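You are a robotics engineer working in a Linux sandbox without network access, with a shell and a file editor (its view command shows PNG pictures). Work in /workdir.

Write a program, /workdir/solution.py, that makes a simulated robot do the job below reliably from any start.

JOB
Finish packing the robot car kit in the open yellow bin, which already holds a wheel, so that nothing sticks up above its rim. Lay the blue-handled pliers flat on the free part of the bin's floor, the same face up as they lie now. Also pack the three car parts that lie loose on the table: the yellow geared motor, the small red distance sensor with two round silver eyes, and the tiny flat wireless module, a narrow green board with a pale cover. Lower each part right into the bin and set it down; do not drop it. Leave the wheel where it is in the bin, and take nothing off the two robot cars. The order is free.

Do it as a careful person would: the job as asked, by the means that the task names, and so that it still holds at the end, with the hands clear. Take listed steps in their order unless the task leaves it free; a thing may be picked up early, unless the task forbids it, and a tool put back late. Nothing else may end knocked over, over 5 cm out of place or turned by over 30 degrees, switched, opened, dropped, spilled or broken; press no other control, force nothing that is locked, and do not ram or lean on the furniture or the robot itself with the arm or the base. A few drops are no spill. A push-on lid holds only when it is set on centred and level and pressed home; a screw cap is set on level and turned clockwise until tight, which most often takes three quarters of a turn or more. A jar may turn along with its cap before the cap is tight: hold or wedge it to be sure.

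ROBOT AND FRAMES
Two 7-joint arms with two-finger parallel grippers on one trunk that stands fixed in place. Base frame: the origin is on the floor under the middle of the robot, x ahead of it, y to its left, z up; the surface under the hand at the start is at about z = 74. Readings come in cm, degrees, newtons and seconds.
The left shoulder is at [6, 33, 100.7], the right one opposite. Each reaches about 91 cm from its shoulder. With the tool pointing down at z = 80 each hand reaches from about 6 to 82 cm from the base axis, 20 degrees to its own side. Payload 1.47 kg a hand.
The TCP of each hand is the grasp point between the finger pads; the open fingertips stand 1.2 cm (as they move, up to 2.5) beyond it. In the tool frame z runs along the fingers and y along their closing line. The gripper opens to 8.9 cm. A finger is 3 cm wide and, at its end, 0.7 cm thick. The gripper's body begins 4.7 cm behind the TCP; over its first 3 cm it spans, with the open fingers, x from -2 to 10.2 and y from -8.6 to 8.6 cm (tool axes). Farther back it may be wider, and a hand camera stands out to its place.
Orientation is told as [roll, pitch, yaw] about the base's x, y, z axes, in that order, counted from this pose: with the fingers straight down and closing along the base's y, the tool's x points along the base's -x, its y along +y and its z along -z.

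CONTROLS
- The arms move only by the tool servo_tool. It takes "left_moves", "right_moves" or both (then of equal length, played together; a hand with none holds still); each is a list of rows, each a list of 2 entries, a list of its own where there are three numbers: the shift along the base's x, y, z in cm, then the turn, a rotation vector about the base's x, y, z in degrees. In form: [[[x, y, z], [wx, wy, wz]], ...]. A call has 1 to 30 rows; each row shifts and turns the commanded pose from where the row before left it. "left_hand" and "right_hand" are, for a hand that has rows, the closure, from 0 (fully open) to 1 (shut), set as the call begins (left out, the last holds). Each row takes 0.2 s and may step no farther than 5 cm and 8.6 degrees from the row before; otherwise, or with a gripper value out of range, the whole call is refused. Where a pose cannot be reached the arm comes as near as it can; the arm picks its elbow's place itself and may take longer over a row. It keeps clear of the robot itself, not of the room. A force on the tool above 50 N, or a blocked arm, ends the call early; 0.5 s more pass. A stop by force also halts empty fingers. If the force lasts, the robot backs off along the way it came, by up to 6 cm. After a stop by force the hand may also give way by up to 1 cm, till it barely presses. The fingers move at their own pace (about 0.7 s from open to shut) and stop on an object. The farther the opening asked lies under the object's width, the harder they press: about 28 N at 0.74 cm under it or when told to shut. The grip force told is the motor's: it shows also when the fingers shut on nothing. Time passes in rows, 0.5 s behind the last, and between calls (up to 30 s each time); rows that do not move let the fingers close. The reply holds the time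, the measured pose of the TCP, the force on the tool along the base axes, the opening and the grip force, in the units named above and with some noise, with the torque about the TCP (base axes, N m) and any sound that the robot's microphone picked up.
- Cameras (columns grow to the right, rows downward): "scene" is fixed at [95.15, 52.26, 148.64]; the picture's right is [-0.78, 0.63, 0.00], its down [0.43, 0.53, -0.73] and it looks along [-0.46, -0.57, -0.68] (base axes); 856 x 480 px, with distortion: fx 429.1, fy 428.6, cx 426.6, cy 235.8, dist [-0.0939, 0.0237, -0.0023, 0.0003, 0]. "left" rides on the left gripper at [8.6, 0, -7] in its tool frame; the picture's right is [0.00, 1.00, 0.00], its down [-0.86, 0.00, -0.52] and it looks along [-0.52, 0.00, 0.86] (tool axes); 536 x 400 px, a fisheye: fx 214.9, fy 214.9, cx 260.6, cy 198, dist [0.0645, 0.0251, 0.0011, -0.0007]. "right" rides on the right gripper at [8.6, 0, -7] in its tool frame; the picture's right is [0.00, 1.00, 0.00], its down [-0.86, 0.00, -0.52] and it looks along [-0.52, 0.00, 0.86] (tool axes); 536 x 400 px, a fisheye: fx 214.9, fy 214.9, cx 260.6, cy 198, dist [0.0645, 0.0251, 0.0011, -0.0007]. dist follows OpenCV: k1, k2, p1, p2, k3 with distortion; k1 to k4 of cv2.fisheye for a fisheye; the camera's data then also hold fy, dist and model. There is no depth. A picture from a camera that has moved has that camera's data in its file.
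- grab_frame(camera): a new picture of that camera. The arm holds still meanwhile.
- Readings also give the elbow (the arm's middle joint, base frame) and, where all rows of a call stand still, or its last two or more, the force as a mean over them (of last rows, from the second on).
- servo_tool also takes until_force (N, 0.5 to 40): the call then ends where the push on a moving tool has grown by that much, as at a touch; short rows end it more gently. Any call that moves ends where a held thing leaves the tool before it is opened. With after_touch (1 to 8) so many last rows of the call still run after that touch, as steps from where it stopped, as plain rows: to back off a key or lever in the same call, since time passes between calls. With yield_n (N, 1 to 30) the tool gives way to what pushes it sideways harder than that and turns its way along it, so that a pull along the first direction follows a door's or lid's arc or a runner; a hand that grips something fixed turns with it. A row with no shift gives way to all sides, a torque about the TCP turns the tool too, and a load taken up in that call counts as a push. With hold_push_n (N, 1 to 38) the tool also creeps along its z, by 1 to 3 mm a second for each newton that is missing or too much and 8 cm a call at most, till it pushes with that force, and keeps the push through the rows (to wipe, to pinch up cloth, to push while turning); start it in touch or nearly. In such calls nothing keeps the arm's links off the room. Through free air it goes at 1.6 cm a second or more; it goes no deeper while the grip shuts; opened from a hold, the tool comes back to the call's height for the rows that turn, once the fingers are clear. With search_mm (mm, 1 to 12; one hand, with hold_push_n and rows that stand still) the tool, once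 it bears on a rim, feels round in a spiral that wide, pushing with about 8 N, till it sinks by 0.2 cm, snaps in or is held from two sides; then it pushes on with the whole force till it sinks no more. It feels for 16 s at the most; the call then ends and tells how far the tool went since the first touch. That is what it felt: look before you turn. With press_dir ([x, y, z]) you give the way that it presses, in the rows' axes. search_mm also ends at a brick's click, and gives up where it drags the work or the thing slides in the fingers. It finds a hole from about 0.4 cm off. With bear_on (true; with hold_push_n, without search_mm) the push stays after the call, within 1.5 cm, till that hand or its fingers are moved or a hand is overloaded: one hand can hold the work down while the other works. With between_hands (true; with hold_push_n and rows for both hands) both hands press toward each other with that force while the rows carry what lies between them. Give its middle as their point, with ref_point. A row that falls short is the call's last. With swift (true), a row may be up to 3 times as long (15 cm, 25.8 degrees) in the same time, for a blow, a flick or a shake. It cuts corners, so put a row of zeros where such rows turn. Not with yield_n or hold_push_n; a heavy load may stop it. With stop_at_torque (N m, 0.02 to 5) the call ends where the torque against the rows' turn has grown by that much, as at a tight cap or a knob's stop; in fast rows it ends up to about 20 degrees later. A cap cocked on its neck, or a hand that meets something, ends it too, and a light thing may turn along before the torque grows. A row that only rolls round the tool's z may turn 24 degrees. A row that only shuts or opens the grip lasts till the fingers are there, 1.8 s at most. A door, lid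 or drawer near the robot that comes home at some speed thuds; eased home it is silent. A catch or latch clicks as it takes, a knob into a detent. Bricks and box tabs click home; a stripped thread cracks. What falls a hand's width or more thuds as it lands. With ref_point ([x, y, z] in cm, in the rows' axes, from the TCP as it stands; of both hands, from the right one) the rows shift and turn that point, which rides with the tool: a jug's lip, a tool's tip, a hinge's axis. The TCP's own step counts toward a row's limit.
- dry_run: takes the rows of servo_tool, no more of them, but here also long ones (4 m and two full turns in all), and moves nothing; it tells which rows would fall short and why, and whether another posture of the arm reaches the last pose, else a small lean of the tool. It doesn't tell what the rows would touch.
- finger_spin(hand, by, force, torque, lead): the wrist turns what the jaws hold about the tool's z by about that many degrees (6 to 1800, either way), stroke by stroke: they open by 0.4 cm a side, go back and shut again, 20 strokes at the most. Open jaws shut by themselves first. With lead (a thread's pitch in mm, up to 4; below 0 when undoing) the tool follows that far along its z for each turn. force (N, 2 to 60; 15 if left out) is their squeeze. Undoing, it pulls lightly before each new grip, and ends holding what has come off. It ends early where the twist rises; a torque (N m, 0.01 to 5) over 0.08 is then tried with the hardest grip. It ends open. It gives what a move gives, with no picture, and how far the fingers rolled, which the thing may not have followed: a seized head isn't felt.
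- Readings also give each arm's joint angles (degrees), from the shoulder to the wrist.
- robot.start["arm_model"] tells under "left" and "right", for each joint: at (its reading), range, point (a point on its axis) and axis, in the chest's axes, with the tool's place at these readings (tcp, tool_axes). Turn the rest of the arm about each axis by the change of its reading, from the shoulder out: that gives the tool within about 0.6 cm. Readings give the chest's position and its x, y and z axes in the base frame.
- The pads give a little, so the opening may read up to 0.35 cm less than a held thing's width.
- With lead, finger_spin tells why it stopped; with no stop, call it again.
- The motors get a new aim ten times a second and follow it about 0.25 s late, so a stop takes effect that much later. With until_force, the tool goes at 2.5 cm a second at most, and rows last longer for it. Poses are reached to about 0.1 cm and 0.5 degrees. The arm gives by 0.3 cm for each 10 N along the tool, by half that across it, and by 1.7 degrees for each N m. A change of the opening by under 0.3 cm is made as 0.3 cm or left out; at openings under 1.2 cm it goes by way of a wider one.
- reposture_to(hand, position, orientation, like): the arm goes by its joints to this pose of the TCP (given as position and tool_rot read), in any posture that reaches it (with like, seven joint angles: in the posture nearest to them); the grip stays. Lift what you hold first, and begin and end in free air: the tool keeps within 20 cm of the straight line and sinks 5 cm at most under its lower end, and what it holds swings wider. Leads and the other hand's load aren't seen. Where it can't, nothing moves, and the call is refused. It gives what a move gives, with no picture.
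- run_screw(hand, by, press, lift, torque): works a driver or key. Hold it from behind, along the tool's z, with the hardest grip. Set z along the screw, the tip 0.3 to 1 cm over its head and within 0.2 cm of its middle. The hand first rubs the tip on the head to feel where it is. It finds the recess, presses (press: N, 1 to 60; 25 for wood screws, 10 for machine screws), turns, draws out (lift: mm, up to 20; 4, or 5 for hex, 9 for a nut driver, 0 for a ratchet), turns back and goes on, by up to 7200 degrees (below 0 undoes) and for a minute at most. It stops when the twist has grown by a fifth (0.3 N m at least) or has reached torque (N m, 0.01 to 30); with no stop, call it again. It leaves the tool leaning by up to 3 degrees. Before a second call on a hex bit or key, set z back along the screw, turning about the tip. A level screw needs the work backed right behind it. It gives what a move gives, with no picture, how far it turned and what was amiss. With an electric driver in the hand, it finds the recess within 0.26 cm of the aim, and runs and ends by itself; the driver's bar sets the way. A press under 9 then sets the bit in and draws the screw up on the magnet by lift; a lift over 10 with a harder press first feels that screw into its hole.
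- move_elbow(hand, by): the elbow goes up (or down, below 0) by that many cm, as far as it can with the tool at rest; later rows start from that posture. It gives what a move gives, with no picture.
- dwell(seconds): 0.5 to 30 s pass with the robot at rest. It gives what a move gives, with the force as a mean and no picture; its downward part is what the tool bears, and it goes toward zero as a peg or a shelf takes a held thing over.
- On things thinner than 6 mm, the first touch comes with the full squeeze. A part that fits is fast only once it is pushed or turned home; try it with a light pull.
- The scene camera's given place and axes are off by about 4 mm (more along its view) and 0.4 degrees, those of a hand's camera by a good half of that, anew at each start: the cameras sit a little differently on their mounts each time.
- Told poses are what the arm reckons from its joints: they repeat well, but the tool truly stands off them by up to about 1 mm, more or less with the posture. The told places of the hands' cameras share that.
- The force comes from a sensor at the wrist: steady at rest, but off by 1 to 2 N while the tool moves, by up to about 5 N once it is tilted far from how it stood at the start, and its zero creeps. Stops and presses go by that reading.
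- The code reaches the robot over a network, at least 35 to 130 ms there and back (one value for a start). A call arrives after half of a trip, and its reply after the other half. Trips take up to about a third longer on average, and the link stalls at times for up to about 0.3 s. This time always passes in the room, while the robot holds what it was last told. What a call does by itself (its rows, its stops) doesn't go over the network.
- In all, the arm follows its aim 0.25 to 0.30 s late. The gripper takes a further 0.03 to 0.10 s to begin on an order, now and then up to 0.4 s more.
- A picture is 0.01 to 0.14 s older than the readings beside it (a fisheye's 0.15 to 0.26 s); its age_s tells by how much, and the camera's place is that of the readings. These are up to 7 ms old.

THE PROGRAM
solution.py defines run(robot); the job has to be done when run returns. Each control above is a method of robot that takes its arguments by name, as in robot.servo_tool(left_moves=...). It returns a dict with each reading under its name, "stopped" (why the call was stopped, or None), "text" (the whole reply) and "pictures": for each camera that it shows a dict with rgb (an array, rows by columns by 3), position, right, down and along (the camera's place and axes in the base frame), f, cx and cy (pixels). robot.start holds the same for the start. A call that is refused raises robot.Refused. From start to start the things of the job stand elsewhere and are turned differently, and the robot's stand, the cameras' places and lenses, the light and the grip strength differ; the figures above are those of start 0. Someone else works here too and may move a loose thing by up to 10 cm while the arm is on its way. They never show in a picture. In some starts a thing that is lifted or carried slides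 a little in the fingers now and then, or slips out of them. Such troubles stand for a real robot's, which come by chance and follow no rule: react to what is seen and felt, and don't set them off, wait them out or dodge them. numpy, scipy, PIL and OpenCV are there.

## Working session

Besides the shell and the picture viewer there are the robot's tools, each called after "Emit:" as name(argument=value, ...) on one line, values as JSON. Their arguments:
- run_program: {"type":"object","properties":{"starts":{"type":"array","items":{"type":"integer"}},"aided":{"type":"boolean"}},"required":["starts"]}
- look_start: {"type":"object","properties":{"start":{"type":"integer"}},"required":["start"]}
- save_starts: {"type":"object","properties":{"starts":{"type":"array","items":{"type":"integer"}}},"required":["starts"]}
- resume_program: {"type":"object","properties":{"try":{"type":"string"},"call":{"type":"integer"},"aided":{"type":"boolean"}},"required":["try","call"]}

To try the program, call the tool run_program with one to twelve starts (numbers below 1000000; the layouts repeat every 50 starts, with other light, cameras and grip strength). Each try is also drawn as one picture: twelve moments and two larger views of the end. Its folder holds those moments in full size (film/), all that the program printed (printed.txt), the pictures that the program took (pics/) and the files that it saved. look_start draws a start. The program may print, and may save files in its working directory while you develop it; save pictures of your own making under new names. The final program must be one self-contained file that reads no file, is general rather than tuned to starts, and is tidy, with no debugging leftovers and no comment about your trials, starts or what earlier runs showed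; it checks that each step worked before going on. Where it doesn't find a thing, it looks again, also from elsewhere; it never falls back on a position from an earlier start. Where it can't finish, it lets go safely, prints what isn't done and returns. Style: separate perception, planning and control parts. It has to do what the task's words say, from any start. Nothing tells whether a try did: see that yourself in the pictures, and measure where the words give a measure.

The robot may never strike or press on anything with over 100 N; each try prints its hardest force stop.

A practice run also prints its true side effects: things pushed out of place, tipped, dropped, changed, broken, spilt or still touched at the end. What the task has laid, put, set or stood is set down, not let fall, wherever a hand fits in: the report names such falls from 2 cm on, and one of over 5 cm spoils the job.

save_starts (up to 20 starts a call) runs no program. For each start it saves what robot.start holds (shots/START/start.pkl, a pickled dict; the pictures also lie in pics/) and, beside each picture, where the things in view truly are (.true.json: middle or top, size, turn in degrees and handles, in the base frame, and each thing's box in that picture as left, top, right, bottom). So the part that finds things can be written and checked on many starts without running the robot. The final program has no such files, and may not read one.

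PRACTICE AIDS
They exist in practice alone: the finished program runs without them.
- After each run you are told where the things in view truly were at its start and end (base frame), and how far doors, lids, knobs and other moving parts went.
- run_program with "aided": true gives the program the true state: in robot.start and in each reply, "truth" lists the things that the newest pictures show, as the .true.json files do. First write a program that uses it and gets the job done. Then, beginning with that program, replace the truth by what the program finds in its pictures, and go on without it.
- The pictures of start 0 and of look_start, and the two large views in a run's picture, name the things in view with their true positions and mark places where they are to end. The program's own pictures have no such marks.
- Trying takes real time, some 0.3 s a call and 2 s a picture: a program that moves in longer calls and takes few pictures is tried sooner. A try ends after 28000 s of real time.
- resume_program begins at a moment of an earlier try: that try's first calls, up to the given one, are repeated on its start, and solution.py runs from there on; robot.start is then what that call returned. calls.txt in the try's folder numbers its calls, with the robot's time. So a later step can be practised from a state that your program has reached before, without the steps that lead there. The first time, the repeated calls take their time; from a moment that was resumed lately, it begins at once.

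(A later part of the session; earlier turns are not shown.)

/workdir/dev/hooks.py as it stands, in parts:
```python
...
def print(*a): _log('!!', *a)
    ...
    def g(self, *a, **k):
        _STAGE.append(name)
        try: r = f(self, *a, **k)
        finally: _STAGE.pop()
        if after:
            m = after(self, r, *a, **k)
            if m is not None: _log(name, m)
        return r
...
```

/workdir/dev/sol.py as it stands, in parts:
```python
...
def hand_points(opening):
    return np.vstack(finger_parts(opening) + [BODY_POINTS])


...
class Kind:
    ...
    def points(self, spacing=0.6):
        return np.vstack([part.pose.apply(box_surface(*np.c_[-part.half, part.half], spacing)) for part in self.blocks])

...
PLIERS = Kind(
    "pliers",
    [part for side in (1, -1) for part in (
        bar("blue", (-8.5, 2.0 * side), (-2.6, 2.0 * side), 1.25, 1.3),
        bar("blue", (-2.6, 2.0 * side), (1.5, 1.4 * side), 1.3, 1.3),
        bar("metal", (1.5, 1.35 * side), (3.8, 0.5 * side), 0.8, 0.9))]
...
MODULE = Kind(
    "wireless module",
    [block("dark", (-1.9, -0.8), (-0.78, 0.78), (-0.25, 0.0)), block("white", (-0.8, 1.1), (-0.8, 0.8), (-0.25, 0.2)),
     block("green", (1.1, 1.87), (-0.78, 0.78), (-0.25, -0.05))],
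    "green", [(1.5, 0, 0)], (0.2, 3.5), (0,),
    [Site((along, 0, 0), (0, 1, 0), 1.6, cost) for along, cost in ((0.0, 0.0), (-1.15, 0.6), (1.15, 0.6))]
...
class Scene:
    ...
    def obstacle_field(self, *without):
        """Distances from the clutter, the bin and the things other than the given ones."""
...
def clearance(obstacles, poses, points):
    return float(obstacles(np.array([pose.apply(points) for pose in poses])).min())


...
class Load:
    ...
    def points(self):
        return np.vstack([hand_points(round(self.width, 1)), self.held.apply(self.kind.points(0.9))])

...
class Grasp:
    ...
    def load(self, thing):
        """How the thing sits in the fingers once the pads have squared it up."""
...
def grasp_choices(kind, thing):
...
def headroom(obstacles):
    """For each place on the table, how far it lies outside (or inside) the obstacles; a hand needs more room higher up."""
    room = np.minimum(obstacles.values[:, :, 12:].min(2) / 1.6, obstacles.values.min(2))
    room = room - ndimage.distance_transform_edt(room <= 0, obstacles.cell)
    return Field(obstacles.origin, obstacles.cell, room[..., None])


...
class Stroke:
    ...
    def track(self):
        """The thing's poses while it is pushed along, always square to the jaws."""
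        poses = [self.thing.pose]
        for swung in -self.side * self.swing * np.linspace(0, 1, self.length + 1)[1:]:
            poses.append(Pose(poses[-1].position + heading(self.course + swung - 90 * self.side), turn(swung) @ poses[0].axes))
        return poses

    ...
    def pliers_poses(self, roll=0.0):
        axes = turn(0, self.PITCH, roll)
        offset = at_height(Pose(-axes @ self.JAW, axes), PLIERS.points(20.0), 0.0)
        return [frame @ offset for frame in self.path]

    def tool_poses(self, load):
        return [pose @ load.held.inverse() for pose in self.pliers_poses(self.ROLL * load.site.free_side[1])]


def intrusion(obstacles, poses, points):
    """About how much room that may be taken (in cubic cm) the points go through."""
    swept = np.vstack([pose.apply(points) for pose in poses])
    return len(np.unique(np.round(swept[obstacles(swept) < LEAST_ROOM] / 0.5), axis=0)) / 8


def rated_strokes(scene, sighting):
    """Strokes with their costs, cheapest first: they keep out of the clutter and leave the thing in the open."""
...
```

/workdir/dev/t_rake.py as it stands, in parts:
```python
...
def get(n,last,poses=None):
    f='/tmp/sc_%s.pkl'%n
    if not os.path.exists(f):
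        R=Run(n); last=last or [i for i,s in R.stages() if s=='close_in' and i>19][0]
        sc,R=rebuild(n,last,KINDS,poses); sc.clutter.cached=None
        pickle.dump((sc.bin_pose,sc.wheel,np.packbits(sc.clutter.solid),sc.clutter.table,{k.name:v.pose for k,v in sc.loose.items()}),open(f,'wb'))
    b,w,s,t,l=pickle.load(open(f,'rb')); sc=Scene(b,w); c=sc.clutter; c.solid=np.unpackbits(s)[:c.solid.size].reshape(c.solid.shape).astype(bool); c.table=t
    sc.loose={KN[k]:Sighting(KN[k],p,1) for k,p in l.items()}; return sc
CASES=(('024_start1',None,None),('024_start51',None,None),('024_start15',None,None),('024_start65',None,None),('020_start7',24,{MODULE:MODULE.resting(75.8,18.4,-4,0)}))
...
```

View /workdir/pics/a.png

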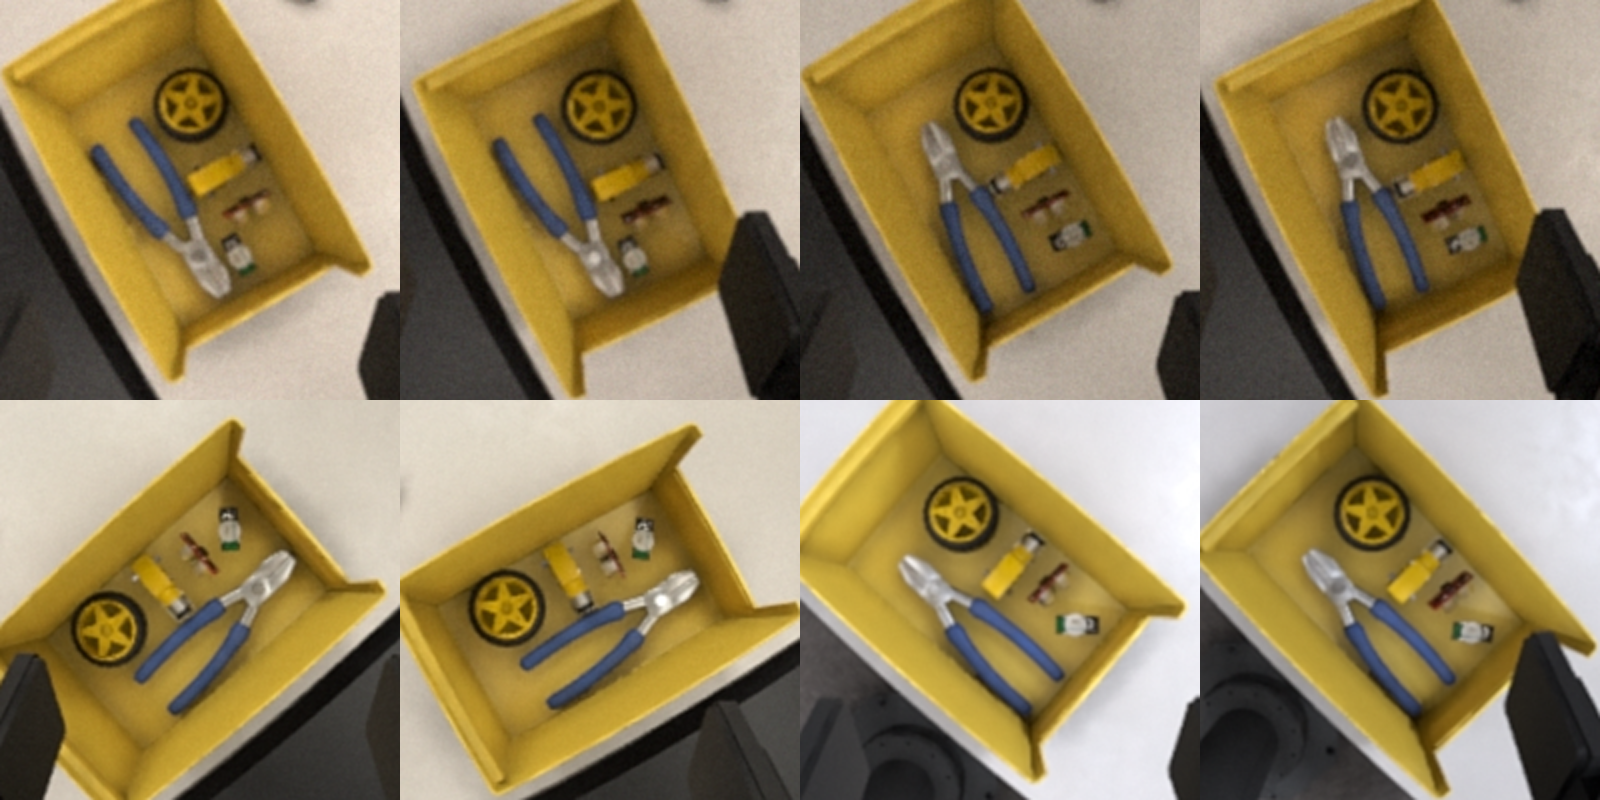

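```bash
cd /workdir/dev && grep -h "held #\|confirm" ../runs/028_start{51,65}/log.txt | cut -c1-130 | sed -n '5,6p;15,16p'; cat > t_rake2.py <<'E'
from t_rake import *
for n,last,poses in CASES[0:3:2]:
    sc=get(n,last,poses); m=sc.loose[MODULE]; ob=sc.obstacle_field(MODULE,PLIERS); P=sc.loose[PLIERS].pose
    G=[g for g in grasp_choices(PLIERS,P) if g.site.point[0]<-3 and not g.lean]
    print(n)
    for c,s in rated_strokes(sc,m)[:14]:
        R=[(clearance(ob,s.tool_poses(g.load(P)),hand_points(1.4)),g.tilt,g.load(P).held.axes[0,0]) for g in G]
        print(' %.1f'%c,s.course,s.side,s.length,s.swing,s.track[-1].position[:2],'room %.1f'%headroom(ob)(s.track[-1].position),'intr %.0f'%intrusion(ob,s.pliers_poses(),PLIERS.points()),np.array(max(R)))
E
python3 t_rake2.py
```

```text
[474|227]   held #49 w 1.61 err [-0.12 -0.32 -0.03] -1 tilt 10/10
[502|241] confirm #51 None err [-0.04 -0.26  0.41] -1 tilt 1/10 at [-2.84 -1.56  1.61] bin [30.98 14.87] 0.1 true [31.0, 15.0] 0.0
[384|184]   held #41 w 1.51 err [-0.09  0.04 -0.06] -1 tilt 9/10
[412|198] confirm #43 None err [0.04 0.04 0.41] -0 tilt 1/10 at [-2.86 -1.62  1.61] bin [31.17 15.15] 0.3 true [31.1, 15.2] 0.0
024_start1
 10.6 50 -1 15 40 [65.97 19.11] room 4.9 intr 42 [ 0.   61.    0.48]
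 10.7 50 -1 15 20 [66.88 21.72] room 4.8 intr 40 [ 0.   61.    0.48]
 11.5 40 1 6 0 [83.75  9.81] room 1.8 intr 32 [ 1.73 61.    0.48]
 11.7 30 1 6 0 [82.9   9.21] room 1.8 intr 34 [ 2.48 55.    0.57]
 11.7 50 -1 12 40 [68.73 18.1 ] room 3.1 intr 42 [ 0.   61.    0.48]
 11.8 50 -1 15 0 [68.4  24.05] room 3.7 intr 41 [ 0.   61.    0.48]
 11.9 50 -1 12 20 [69.47 20.22] room 3.1 intr 40 [ 0.   61.    0.48]
 12.0 70 1 9 40 [86.43  8.48] room 2.4 intr 38 [ 0.42 61.    0.48]
 12.2 60 1 6 20 [84.36 10.43] room 1.7 intr 35 [ 1.5  61.    0.48]
 12.2 40 1 6 20 [82.73  9.15] room 1.8 intr 37 [  1.88 -30.    -0.86]
 12.6 -10 1 15 60 [70.31  3.76] room 3.1 intr 53 [ 0.76 30.    0.86]
 12.7 20 1 6 0 [81.95  8.77] room 1.3 intr 36 [  2.14 -30.    -0.86]
 12.7 70 1 6 40 [84.17 10.37] room 1.7 intr 38 [  0.45 -20.    -0.94]
 12.8 60 1 6 40 [83.41  9.69] room 1.8 intr 40 [  0.97 -30.    -0.86]
024_start15
 9.8 60 1 6 20 [85.92  8.04] room 2.2 intr 18 [ 0.   61.    0.48]
 10.6 40 1 6 0 [85.31  7.41] room 1.7 intr 20 [ 0.   61.    0.48]
 11.0 50 1 6 20 [85.16  7.32] room 1.6 intr 20 [ 0.93 61.    0.48]
 11.4 60 1 6 40 [84.97  7.29] room 1.4 intr 20 [ 0.89 61.    0.48]
 11.5 60 1 9 40 [86.86  5.04] room 1.5 intr 18 [ 0.32 61.    0.48]
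 12.3 30 1 6 0 [84.46  6.81] room 1.0 intr 25 [ 1.79 61.    0.48]
 15.9 30 -1 15 60 [68.81 18.73] room 3.1 intr 51 [ 0.   61.    0.48]
 18.0 30 -1 15 40 [69.98 21.19] room 2.8 intr 57 [ 0.81 61.    0.48]
 19.5 30 -1 12 40 [72.23 19.3 ] room 1.2 intr 56 [ 0.81 61.    0.48]
 20.9 20 -1 15 60 [70.17 20.83] room 2.7 intr 70 [ 0.88 48.    0.67]
 21.7 30 -1 15 20 [71.73 23.33] room 1.6 intr 66 [ 0.81 61.    0.48]
 24.8 20 -1 15 40 [71.75 23.05] room 1.6 intr 80 [ 2.15 61.    0.48]
 27.6 10 -1 15 60 [71.87 22.66] room 1.5 intr 94 [  1.71 -30.    -0.86]
```

```bash
cd /workdir; wc -l src/*.py; cat src/g_plan.py
```

```text
   16 src/a_head.py
  192 src/b_geometry.py
  122 src/bb_things.py
  147 src/c_view.py
  194 src/d_match.py
   94 src/e_bin.py
  134 src/f_space.py
  522 src/g_plan.py
  524 src/h_control.py
 1945 total

# ======================================================================================================
# Planning
# ======================================================================================================

SAFE_Z = TABLE_Z + 26.0
STAND_OFF = 7.0
TIP_GAP = 0.1
LAST_DESCENT = 0.6
RELEASE_PLAY = 0.6
ARM_RADIUS = 6.0
REGRASP_COST = 2.0
LEVELS = (FLOOR_HEIGHT, 1.1, 2.2, 3.1)
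CRADLE_ROLL = 22.0
NARROW_OPENING = 1.5
LEAST_ROOM = 0.25


def lowest(pose, points):
    return pose.apply(points)[:, 2].min()


def at_height(pose, points, height):
    """The pose raised or lowered so that the lowest of the points is at that height."""
    return pose.shifted(UP * (height - lowest(pose, points)))


def blend(start, end, spacing, extra_yaw=0.0):
    """Poses from start (left out) to end along a straight line, with the tool's angles changing evenly."""
    first = tool_angles(start.axes)
    change = wrap(tool_angles(end.axes) - first) + [extra_yaw, 0, 0]
    count = int(np.ceil(max(np.linalg.norm(end.position - start.position) / spacing, np.abs(change).sum() / 8.0, 1)))
    return [Pose(start.position + share * (end.position - start.position), tool_axes(*(first + share * change)))
            for share in np.arange(1, count + 1) / count]


def through(poses, spacing=3.0):
    return [pose for start, end in zip(poses, poses[1:]) if not alike(start, end, 0.05, 0.3) for pose in blend(start, end, spacing)]


def clearance(obstacles, poses, points):
    return float(obstacles(np.array([pose.apply(points) for pose in poses])).min())


def reaches(kinematics, obstacles, pose):
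    """Whether the arm gets to the pose with its forearm clear of everything."""
    joints = kinematics.solve(pose)
    if joints is None:
        return False
    links = polyline(kinematics.forward(joints)[1][3:], 4.0)
    return links[:, 2].min() > TABLE_Z + ARM_RADIUS + 1 and obstacles(links).min() > ARM_RADIUS


def way_up(kinematics, obstacles, pose, points, height):
    """A pose at that height which a straight, clear line from the given pose leads to, or None."""
    top = at_height(pose, points, max(height, lowest(pose, points)))
    home = bearing(kinematics.shoulder - pose.position)
    back = -pose.axes[:, 2] * (top.position[2] - pose.position[2]) / max(-pose.axes[2, 2], 0.3) * [1, 1, 0]
    shifts = [0 * back, 0.5 * back, back] + [pull * heading(home + side) for pull in (2.5, 5, 10, 16, 24) for side in (0, 40, -40)]
    rooms = {}
    for share, enough in ((1.0, 1.5), (0.6, 0.7)):
        needed = min(share * clearance(obstacles, [pose], points) - 0.3, enough)
        for number, end in enumerate(map(top.shifted, shifts)):
            if number not in rooms:
                rooms[number] = clearance(obstacles, blend(pose, end, 1.5), points)
            if rooms[number] > needed:
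                if reaches(kinematics, obstacles, end):
                    return end
                rooms[number] = -np.inf
    return None


def viewpoint(kinematics, mount, place, tilts, height=SAFE_Z):
    """A pose with the hand that high and its camera over the place, or as near to it as the arm reaches."""
    outward = bearing(place - kinematics.shoulder)
    for pull, tilt in itertools.product((0, 3, 6, 9, 12, -4, -8), tilts):
        axes = tool_axes(outward + 180, tilt)
        pose = at_height(Pose(place - pull * heading(outward) - axes @ mount.position, axes), hand_points(FULL_OPENING), height)
        if kinematics.solve(pose.shifted(heading(outward))) is not None and kinematics.solve(pose) is not None:
            return pose
    return None


def low_viewpoint(kinematics, mount, obstacles, place):
    """A slanting pose as low over the place as there is room for, with a pose high above that leads to it; or None."""
    points = hand_points(NARROW_OPENING)
    for height in (4.0, 7.0, 11.0, 16.0):
        pose = viewpoint(kinematics, mount, place, (45,), TABLE_Z + height)
        if pose is not None and clearance(obstacles, [pose], points) > 2.0 and reaches(kinematics, obstacles, pose):
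            entry = way_up(kinematics, obstacles, pose, points, SAFE_Z)
            if entry is not None:
                return entry, pose
    return None


@dataclass
class Load:
    """A thing in the fingers: its pose in the tool frame, and its own axis that pointed up as it lay."""
    kind: Kind
    site: Site
    held: Pose
    width: float
    up: np.ndarray

    @property
    def points(self):
        return np.vstack([hand_points(round(self.width, 1)), self.held.apply(self.kind.points(0.9))])

    def sighting(self, tool):
        return Sighting(self.kind, tool @ self.held, 0.0)

    def free_side_rise(self, tool):
        return np.degrees(np.arcsin((tool.axes @ self.held.axes @ self.site.free_side)[2]))

    def cradled(self, tool, rise=CRADLE_ROLL):
        """The tool rolled so that gravity draws the pliers shut."""
        if self.site.free_side is None:
            return tool
        length = np.cross(tool.axes @ self.held.axes @ self.site.free_side, UP)
        roll = length / np.linalg.norm(length) * (rise - self.free_side_rise(tool))
        return Pose(tool.position, Rotation.from_rotvec(roll, degrees=True).as_matrix() @ tool.axes)


@dataclass
class Grasp:
    """A way to pinch a thing: at which site, from which side and how the tool is turned there."""
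    kind: Kind
    site: Site
    flip: int
    skew: float
    tilt: float
    lean: float
    play: float

    @property
    def opening(self):
        skew, height = np.radians(abs(self.skew)), np.ptp(self.kind.points(20.0)[:, 2]) + 0.2
        pad_length = min(3.0, 2 * height / max(abs(np.sin(np.radians(2 * self.tilt))), 0.01))
        return min(self.site.width / np.cos(skew) + pad_length * np.tan(skew) + 2 * self.play, FULL_OPENING)

    def tool_pose(self, thing):
        """Fingertips just above the surface, with the low part of the pads about the site."""
        corners = thing.apply(self.kind.points(20.0))
        axes = tool_axes(bearing(thing.axes @ self.site.across) + 90 * self.flip + self.skew, self.tilt, self.lean)
        tip = tip_reach(self.site.width)
        pad = lattice(steps(-1.5, 1.5, 0.25), [0], steps(tip - 3, tip, 0.1)) @ axes.T
        middle = pad[pad[:, 2] - pad[:, 2].min() < np.ptp(corners[:, 2]) - 0.2].mean(0)
        tips = lattice([-1.5, 1.5], np.array([-1, 1]) * (self.opening / 2 + 0.7), [tip])
        return at_height(Pose(thing.apply(self.site.point) - middle, axes), tips, corners[:, 2].min() + TIP_GAP)

    def load(self, thing):
        """How the thing sits in the fingers once the pads have squared it up."""
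        local = self.tool_pose(thing).inverse() @ thing
        point, across = local.apply(self.site.point), local.axes @ self.site.across
        if self.kind is not PLIERS:
            axes = Rotation.align_vectors([[0, np.sign(across[1]), 0]], [across])[0].as_matrix() @ local.axes
            local = Pose(point - axes @ self.site.point, axes)
        up = np.eye(3)[np.argmax(np.abs(thing.axes[2]))]
        return Load(self.kind, self.site, local.shifted([0, -point[1], 0]), self.site.width, up * np.sign(thing.axes[2] @ up))

    def approach(self, thing):
        """The tool's poses along its fingers, from the stand-off down to where its last, vertical descent begins."""
        low = self.tool_pose(thing).shifted(UP * LAST_DESCENT)
        return [low.shifted(-low.axes[:, 2] * back) for back in steps(STAND_OFF, 0.0, 1.2)]

    def same_way(self, other):
        return self.site is other.site and self.flip == other.flip and abs(self.tilt - other.tilt) < 15

    def awkwardness(self):
        return (self.site.cost + (self.tilt / 25) ** 2 * 0.5 + abs(self.skew) / 20 + abs(self.lean) / 30
                + 0.6 * (1.0 - self.play) * (self.kind is not PLIERS))


def grasp_choices(kind, thing):
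    for site in kind.sites:
        if abs((thing.axes @ site.across)[2]) > 0.4:
            continue
        lengthwise = site.width > 3
        skews = (0,) if kind is PLIERS else (0, -10, 10, -18, 18) if lengthwise else (0, -15, 15, -30, 30, -42, 42)
        leans = (0,) if kind is MODULE or lengthwise else (0, -10, 10, -20, 20)
        plays = (0.55,) if kind is PLIERS else (1.0, 0.5)
        for values in itertools.product((1, -1), skews, (0, -10, 10, -20, 20, -30, 30, 40, 48, 55, 61), leans, plays):
            if not (values[1] and values[3]):
                yield Grasp(kind, site, *values)


def grasp_room(grasp, thing, obstacles):
    """The least clearance of the hand on its way down to the grasp."""
    pose = grasp.tool_pose(thing)
    if lowest(pose, BODY_POINTS) < TABLE_Z + 0.8:
        return -1.0
    return clearance(obstacles, grasp.approach(thing) + [pose], hand_points(round(grasp.opening, 1)))


def crowding(room):
    return 2.4 * max(0.0, 1.2 - room) ** 2 + 0.25 * max(0.0, 3.0 - room)


class FloorPlan:
    """Finds where in the bin, and with the hand turned how, a held thing can be set down from above."""
    CELL = 0.25
    LOW = np.array([-24.0, -28.0, 0.0])
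    HIGH = np.array([24.0, 28.0, 14.0])

    def __init__(self, scene, kind, slack=0.0):
        self.kind, self.slack = kind, slack
        axes = [steps(low, high, self.CELL) for low, high in zip(self.LOW, self.HIGH)]
        places = lattice(axes[0], axes[1], [0]).reshape(len(axes[0]), -1, 3)
        fixed, packed = scene.prisms(places, kind)
        values = np.minimum(prism_distances(fixed, axes[2]), 1.6 * prism_distances(packed, axes[2]))
        self.values, self.strides = values.ravel(), np.array(values.strides) // values.itemsize
        self.mirror = np.array([1.0 if scene.wheel[0] >= 0 else -1.0, 1.0])
        self.last = all(other is kind or other in scene.packed for other in KINDS)
        self.shuffle = np.random.default_rng(0).permutation
        self.hand_spots = {}
        self.spots = lattice(steps(-6, 6, 0.25), steps(-10, 9, 0.25), [0])

    def cells(self, points):
        return np.round((points - self.LOW) / self.CELL).astype(int)

    def narrow(self, points, spots, room):
        """Those of the spots where points about the TCP stay clear, and by how much."""
        cells = self.shuffle(self.cells(points[points[:, 2] < self.HIGH[2]]) @ self.strides)
        shifts = np.round(spots / self.CELL).astype(int) @ self.strides
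        for group in np.split(cells, [12, 48, 160]):
            if len(group) and len(spots):
                room = np.minimum(room, self.values[shifts[:, None] + group].min(1))
                clear = room > 0.3 - 0.2 * self.slack
                spots, shifts, room = spots[clear], shifts[clear], room[clear]
        return spots, room

    def room_for_hand(self, opening, tilt, lean, level):
        """For each yaw that fits at all: its rotation, the spots and the clearance at each."""
        key = (opening, tilt, lean, level)
        if key not in self.hand_spots:
            hand = hand_points(opening)
            points = at_height(Pose(np.zeros(3), tool_axes(0, tilt, lean)), hand, level).apply(hand)
            fits = [(rotation, *self.narrow(points @ rotation.T, self.spots, np.inf))
                    for rotation in map(turn, range(0, 360, 10))]
            self.hand_spots[key] = [fit for fit in fits if len(fit[1])]
        return self.hand_spots[key]

    def hindrance(self, points, spots):
        """For each spot, how much a thing with these points about it is in the way of those still to come."""
        if self.last:
            return 0.0
        points, spots = points[:, :2] * self.mirror, spots[:, :2] * self.mirror
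        middle = (points.min(0) + points.max(0)) / 2
        if self.kind is PLIERS:
            return 0.7 * np.maximum(0, spots[:, 0] + points[points[:, 1] < middle[1], 0].max() - self.kind.slot[0])
        return np.abs(spots + middle - self.kind.slot) @ [0.3, 0.5]

    def options(self, load, level):
        """Tool poses at touch-down in the bin's frame with their costs, cheapest first."""
        thing, corners = load.held.apply(self.kind.points(0.9)), load.held.apply(self.kind.points(20.0))
        opening = round(min(load.width + RELEASE_PLAY, FULL_OPENING), 1)
        points, up = np.vstack([thing, hand_points(opening)]), load.held.axes @ load.up
        underside = corners - np.outer(corners @ up - (corners @ up).min(), up)
        found = []
        for tilt, lean in itertools.product(range(-20, 41, 5), range(-25, 26, 5)):
            pose = at_height(Pose(np.zeros(3), tool_axes(0, tilt, lean)), points, level)
            fall = pose.apply(underside)[:, 2].max() - level
            if fall > 1.5 + 0.3 * self.slack or (pose.axes @ up)[2] < np.cos(np.radians(22 + 4 * self.slack)):
                continue
            if load.site.free_side and load.free_side_rise(pose) < 8.0 - 2.0 * self.slack:
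                continue
            for rotation, spots, room in self.room_for_hand(opening, tilt, lean, level):
                turned = Pose(np.zeros(3), rotation) @ pose
                spots, room = self.narrow(turned.apply(thing), spots, room)
                if len(spots):
                    costs = (5.0 * np.maximum(0, 0.85 - room) ** 2 + 0.25 * np.maximum(0, 1.5 - room) + 0.4 * fall ** 2
                             + self.hindrance(turned.apply(corners), spots))
                    found.append((float(costs.min()), turned.shifted(spots[np.argmin(costs)])))
        return sorted(found, key=lambda item: item[0])


def over_bin(pose, points):
    return at_height(pose, points, TABLE_Z + RIM_HEIGHT + 2.5)


def first_reachable(kinematics, obstacles, bin_pose, options, points):
    for cost, pose in options[:40]:
        if all(reaches(kinematics, obstacles, step) for step in (bin_pose @ pose, over_bin(bin_pose @ pose, points))):
            return cost, pose
    return np.inf, None


@dataclass
class Plan:
    """Which hand takes a thing and how; without a target in the bin it first brings it out into the open."""
    hand: str
    grasp: Grasp
    entry: Pose
    target: Pose
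    level: float
    cost: float
    strain: float


def clear_grasps(grasps, thing, obstacles, shunned):
    """Those of the grasps that leave the hand room, with their costs, cheapest first."""
    queue = [(grasp.awkwardness() + 1.5 * sum(map(grasp.same_way, shunned)), number, False, grasp)
             for number, grasp in enumerate(grasps)]
    heapq.heapify(queue)
    while queue:
        cost, number, checked, grasp = heapq.heappop(queue)
        if checked:
            yield cost, grasp
        elif (room := grasp_room(grasp, thing, obstacles)) > LEAST_ROOM:
            heapq.heappush(queue, (cost + crowding(room), number, True, grasp))


def way_in(kinematics, obstacles, grasp, thing):
    """The pose high above from which an arm comes down to a grasp, or None if it cannot get there and lift the thing."""
    tool, stand_off, load = grasp.tool_pose(thing), grasp.approach(thing)[0], grasp.load(thing)
    outward = heading(bearing(thing.position - kinematics.shoulder))
    if not all(reaches(kinematics, obstacles, pose) for pose in (tool.shifted(outward), stand_off)):
        return None
    if way_up(kinematics, obstacles, lift_off(obstacles, load, tool), load.points, SAFE_Z) is None:
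        return None
    return way_up(kinematics, obstacles, stand_off, hand_points(round(grasp.opening, 1)), SAFE_Z)


def plain_set_down(floor, thing):
    """The level in the bin (its floor, if there is room) and the cost of setting down from a plain grasp."""
    grasps = [grasp for grasp in grasp_choices(floor.kind, thing)
              if grasp.awkwardness() < 0.1 and grasp.tilt >= 0]
    for level in LEVELS:
        costs = [cost for grasp in grasps for cost, _ in floor.options(grasp.load(thing), level)[:1]]
        if costs:
            return level, min(costs)
    return FLOOR_HEIGHT, 5.0


def plan_pick(scene, sighting, arms, last_hand, shunned):
    """The cheapest clear and reachable grasp, counting what it leaves for setting the thing down."""
    kind, thing = sighting.kind, sighting.pose
    obstacles, floor = scene.obstacle_field(kind), FloorPlan(scene, kind)
    level, plain_cost = plain_set_down(floor, thing)
    best, options = None, {}
    for cost, grasp in clear_grasps(grasp_choices(kind, thing), thing, obstacles, shunned):
        if best is not None and (cost + plain_cost - 0.9 >= best.cost or len(options) >= 60):
            break
        key = (id(grasp.site), grasp.flip, grasp.tilt, grasp.lean)
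        if key in options:
            continue
        load = grasp.load(thing)
        for hand, kinematics in arms.items():
            entry = way_in(kinematics, obstacles, grasp, thing)
            if entry is None:
                continue
            if key not in options:
                options[key] = floor.options(load, level)
            place_cost, target = first_reachable(kinematics, obstacles, scene.bin_pose, options[key], load.points)
            if place_cost > plain_cost + REGRASP_COST:
                place_cost, target = plain_cost + REGRASP_COST, None
            stretch = np.linalg.norm((thing.position - kinematics.shoulder)[:2])
            total = cost + place_cost + 0.005 * stretch + 0.05 * (hand != last_hand)
            if best is None or total < best.cost:
                best = Plan(hand, grasp, entry, target, level, total, cost)
    return best


def plan_set_down(scene, kinematics, load, tool, level, shunned):
    """The best tool pose at touch-down in the bin's frame, rather one that turns the tool little, or None."""
    axes = (scene.bin_pose.inverse() @ tool).axes
    options = [(cost + angle_between(pose.axes, axes) / 200 + sum(alike(pose, other, 2.0, 40.0) for other in shunned), pose)
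               for cost, pose in FloorPlan(scene, load.kind, 1.0).options(load, level)]
    options.sort(key=lambda item: item[0])
    return first_reachable(kinematics, scene.obstacle_field(), scene.bin_pose, options, load.points)[1]


def lift_off(obstacles, load, tool):
    """Where to lift a load first: straight up or, where there is more room that way, back along the fingers."""
    ends = [tool.shifted(5.0 * (1 - share) * UP - share * STAND_OFF * tool.axes[:, 2]) for share in (0.0, 0.5, 1.0)]
    return min(ends, key=lambda end: sum(np.maximum(0, 1.5 - obstacles(pose.apply(load.points))).sum() for pose in blend(tool, end, 1.0)))


def crossings(load, start, end):
    """Ways between two poses at one height: direct, or turning the upright tool at the end or at the start."""
    def upright(place, pose):
        tool = load.cradled(Pose(place.position, tool_axes(tool_angles(pose.axes)[0])))
        return at_height(tool, load.points, lowest(place, load.points))

    legs = [(load.cradled(start), load.cradled(end)), (start, load.cradled(end)),
            (upright(end, start), upright(end, end)), (upright(start, start), upright(start, end))]
    for first, last in legs:
        short = wrap(tool_angles(last.axes)[0] - tool_angles(first.axes)[0])
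        for extra_yaw in (0.0, -360.0 * np.sign(short)):
            yield through([start, first]) + blend(first, last, 3.0, extra_yaw) + through([last, end])


def plan_carry(scene, kinematics, load, tool, joints, goal):
    """Closely spaced poses on the lowest clear way to the goal, or None."""
    obstacles, points = scene.obstacle_field(), load.points
    least = max(lowest(goal, points), min(lowest(tool, points), SAFE_Z))
    for height in steps(least, max(least, SAFE_Z), 3.0):
        start, end = (way_up(kinematics, obstacles, pose, points, height) for pose in (tool, goal))
        if start is None or end is None:
            continue
        for crossing in crossings(load, start, end):
            poses = through([tool, start]) + crossing + through([end, goal])
            if clearance(obstacles, crossing, points) > 1.5 and kinematics.tracks(joints, poses):
                return poses
    return None


def headroom(obstacles):
    """For each place on the table, how far it lies outside (or inside) the obstacles; a hand needs more room higher up."""
    room = np.minimum(obstacles.values[:, :, 12:].min(2) / 1.6, obstacles.values.min(2))
    room = room - ndimage.distance_transform_edt(room <= 0, obstacles.cell)
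    return Field(obstacles.origin, obstacles.cell, room[..., None])


def open_place(scene, kinematics, load, tool):
    """A pose near by that sets the held thing down in the open, with the tool turned as it is."""
    obstacles, clutter, points = scene.obstacle_field(), scene.clutter, load.points
    tool = load.cradled(tool, 10.0)
    thing = (tool @ load.held).position
    margin = ndimage.distance_transform_edt(clutter.table) * clutter.CELL
    room = np.minimum(headroom(obstacles).values[..., 0], margin)[::3, ::3].ravel()
    places = lattice(clutter.axes[0][::3], clutter.axes[1][::3], [thing[2]])
    stretch = np.linalg.norm((places - kinematics.shoulder)[:, :2], axis=1)
    costs = (np.maximum(0, 6.5 - room) ** 2 + 0.1 * np.linalg.norm(places - thing, axis=1)
             + 0.5 * np.maximum(0, stretch - 66) + 0.5 * np.maximum(0, 40 - stretch))
    for index in np.argsort(costs)[:300]:
        pose = at_height(tool.shifted(places[index] - thing), points, TABLE_Z)
        if room[index] > 3 and clearance(obstacles, [pose], points) > 1.5 and reaches(kinematics, obstacles, pose):
            return pose
    return None



@dataclass
class Stroke:
    """A sweep of the pliers' jaws that rakes a thing out from under the clutter's edge.

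    The jaws go in along their length beside the thing, push it across, swinging like a wiper, and draw back.
    """
    thing: Sighting
    course: float
    side: int
    length: int
    swing: float

    JAW = np.array([5.2, 0.0, 0.0])
    GAP = 1.55
    RUN_UP = 9.0
    PITCH = 8.0
    ROLL = 8.0

    def track(self):
        """The thing's poses while it is pushed along, always square to the jaws."""
        poses = [self.thing.pose]
        for swung in -self.side * self.swing * np.linspace(0, 1, self.length + 1)[1:]:
            poses.append(Pose(poses[-1].position + heading(self.course + swung - 90 * self.side), turn(swung) @ poses[0].axes))
        return poses

    def path(self):
        """Level frames on the table under the jaws, about a centimetre apart."""
        pose, across = self.thing.pose, self.side * heading(self.course + 90)
        beside = (pose.apply(self.thing.kind.points(20.0)) @ across).max() - pose.position @ across + self.GAP
        first = flat_pose(*(pose.position + beside * across)[:2], self.course)
        sweep = [later @ pose.inverse() @ first for later in self.track]
        last = sweep[-1].shifted(self.side * sweep[-1].axes[:, 1])
        return ([first.shifted(-back * first.axes[:, 0]) for back in steps(self.RUN_UP, 1, 1.0)] + sweep
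                + [last.shifted(-back * last.axes[:, 0]) for back in steps(0, 6, 1.5)])

    def pliers_poses(self, roll=0.0):
        axes = turn(0, self.PITCH, roll)
        offset = at_height(Pose(-axes @ self.JAW, axes), PLIERS.points(20.0), 0.0)
        return [frame @ offset for frame in self.path]

    def tool_poses(self, load):
        return [pose @ load.held.inverse() for pose in self.pliers_poses(self.ROLL * load.site.free_side[1])]


def intrusion(obstacles, poses, points):
    """About how much room that may be taken (in cubic cm) the points go through."""
    swept = np.vstack([pose.apply(points) for pose in poses])
    return len(np.unique(np.round(swept[obstacles(swept) < LEAST_ROOM] / 0.5), axis=0)) / 8


def rated_strokes(scene, sighting):
    """Strokes with their costs, cheapest first: they keep out of the clutter and leave the thing in the open."""
    obstacles = scene.obstacle_field(sighting.kind, PLIERS)
    room, points = headroom(obstacles), PLIERS.points()
    rated = []
    for values in itertools.product(range(-90, 91, 10), (1, -1), (6, 9, 12, 15), (0, 20, 40, 60)):
        stroke = Stroke(sighting, *values)
        pliers, rooms = stroke.pliers_poses(), room(np.array([pose.position for pose in stroke.track]))
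        if rooms[-1] > max(rooms[0], 0) + 1.0 and clearance(obstacles, pliers[::2], points[points[:, 0] < -3]) > LEAST_ROOM:
            cost = (0.1 * intrusion(obstacles, pliers, points) + 0.2 * intrusion(obstacles, stroke.track, sighting.kind.points())
                    + 1.5 * (rooms[0] - rooms.min()) + 0.2 * max(0.0, 6.0 - rooms[-1]) ** 2
                    + 0.1 * stroke.length + 0.01 * stroke.swing + 0.05 * stroke.track[-1].position[0])
            rated.append((cost, stroke))
    return sorted(rated, key=lambda item: item[0])


def plan_rake(scene, sighting, arms, shunned):
    """A pick of the pliers far back on a handle and a stroke to make with them; two Nones if there is none."""
    pliers = scene.loose[PLIERS].pose
    around_pliers, obstacles = scene.obstacle_field(PLIERS), scene.obstacle_field(sighting.kind, PLIERS)
    grasps = [grasp for grasp in grasp_choices(PLIERS, pliers) if grasp.site.point[0] < -3 and not grasp.lean]
    picks = [Plan(hand, grasp, entry, None, FLOOR_HEIGHT, cost, cost)
             for cost, grasp in clear_grasps(grasps, pliers, around_pliers, shunned) for hand, kinematics in arms.items()
             if (entry := way_in(kinematics, around_pliers, grasp, pliers)) is not None]
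    best, least = (None, None), np.inf
    for (stroke_cost, stroke), pick in itertools.product(rated_strokes(scene, sighting), picks):
        if stroke_cost + pick.cost >= least:
            continue
        load, kinematics = pick.grasp.load(pliers), arms[pick.hand]
        tools = stroke.tool_poses(load)
        room = clearance(obstacles, tools, hand_points(round(load.width, 1)))
        cost = stroke_cost + pick.cost + 2 * crowding(room)
        if (room > 0.7 and cost < least and all(reaches(kinematics, obstacles, tool) for tool in tools[::4])
                and kinematics.tracks(kinematics.solve(tools[0]), tools)
                and all(way_up(kinematics, obstacles, tool.shifted(UP * 2), load.points, SAFE_Z) for tool in (tools[0], tools[-1]))):
            best, least = (pick, stroke), cost
    return best
```

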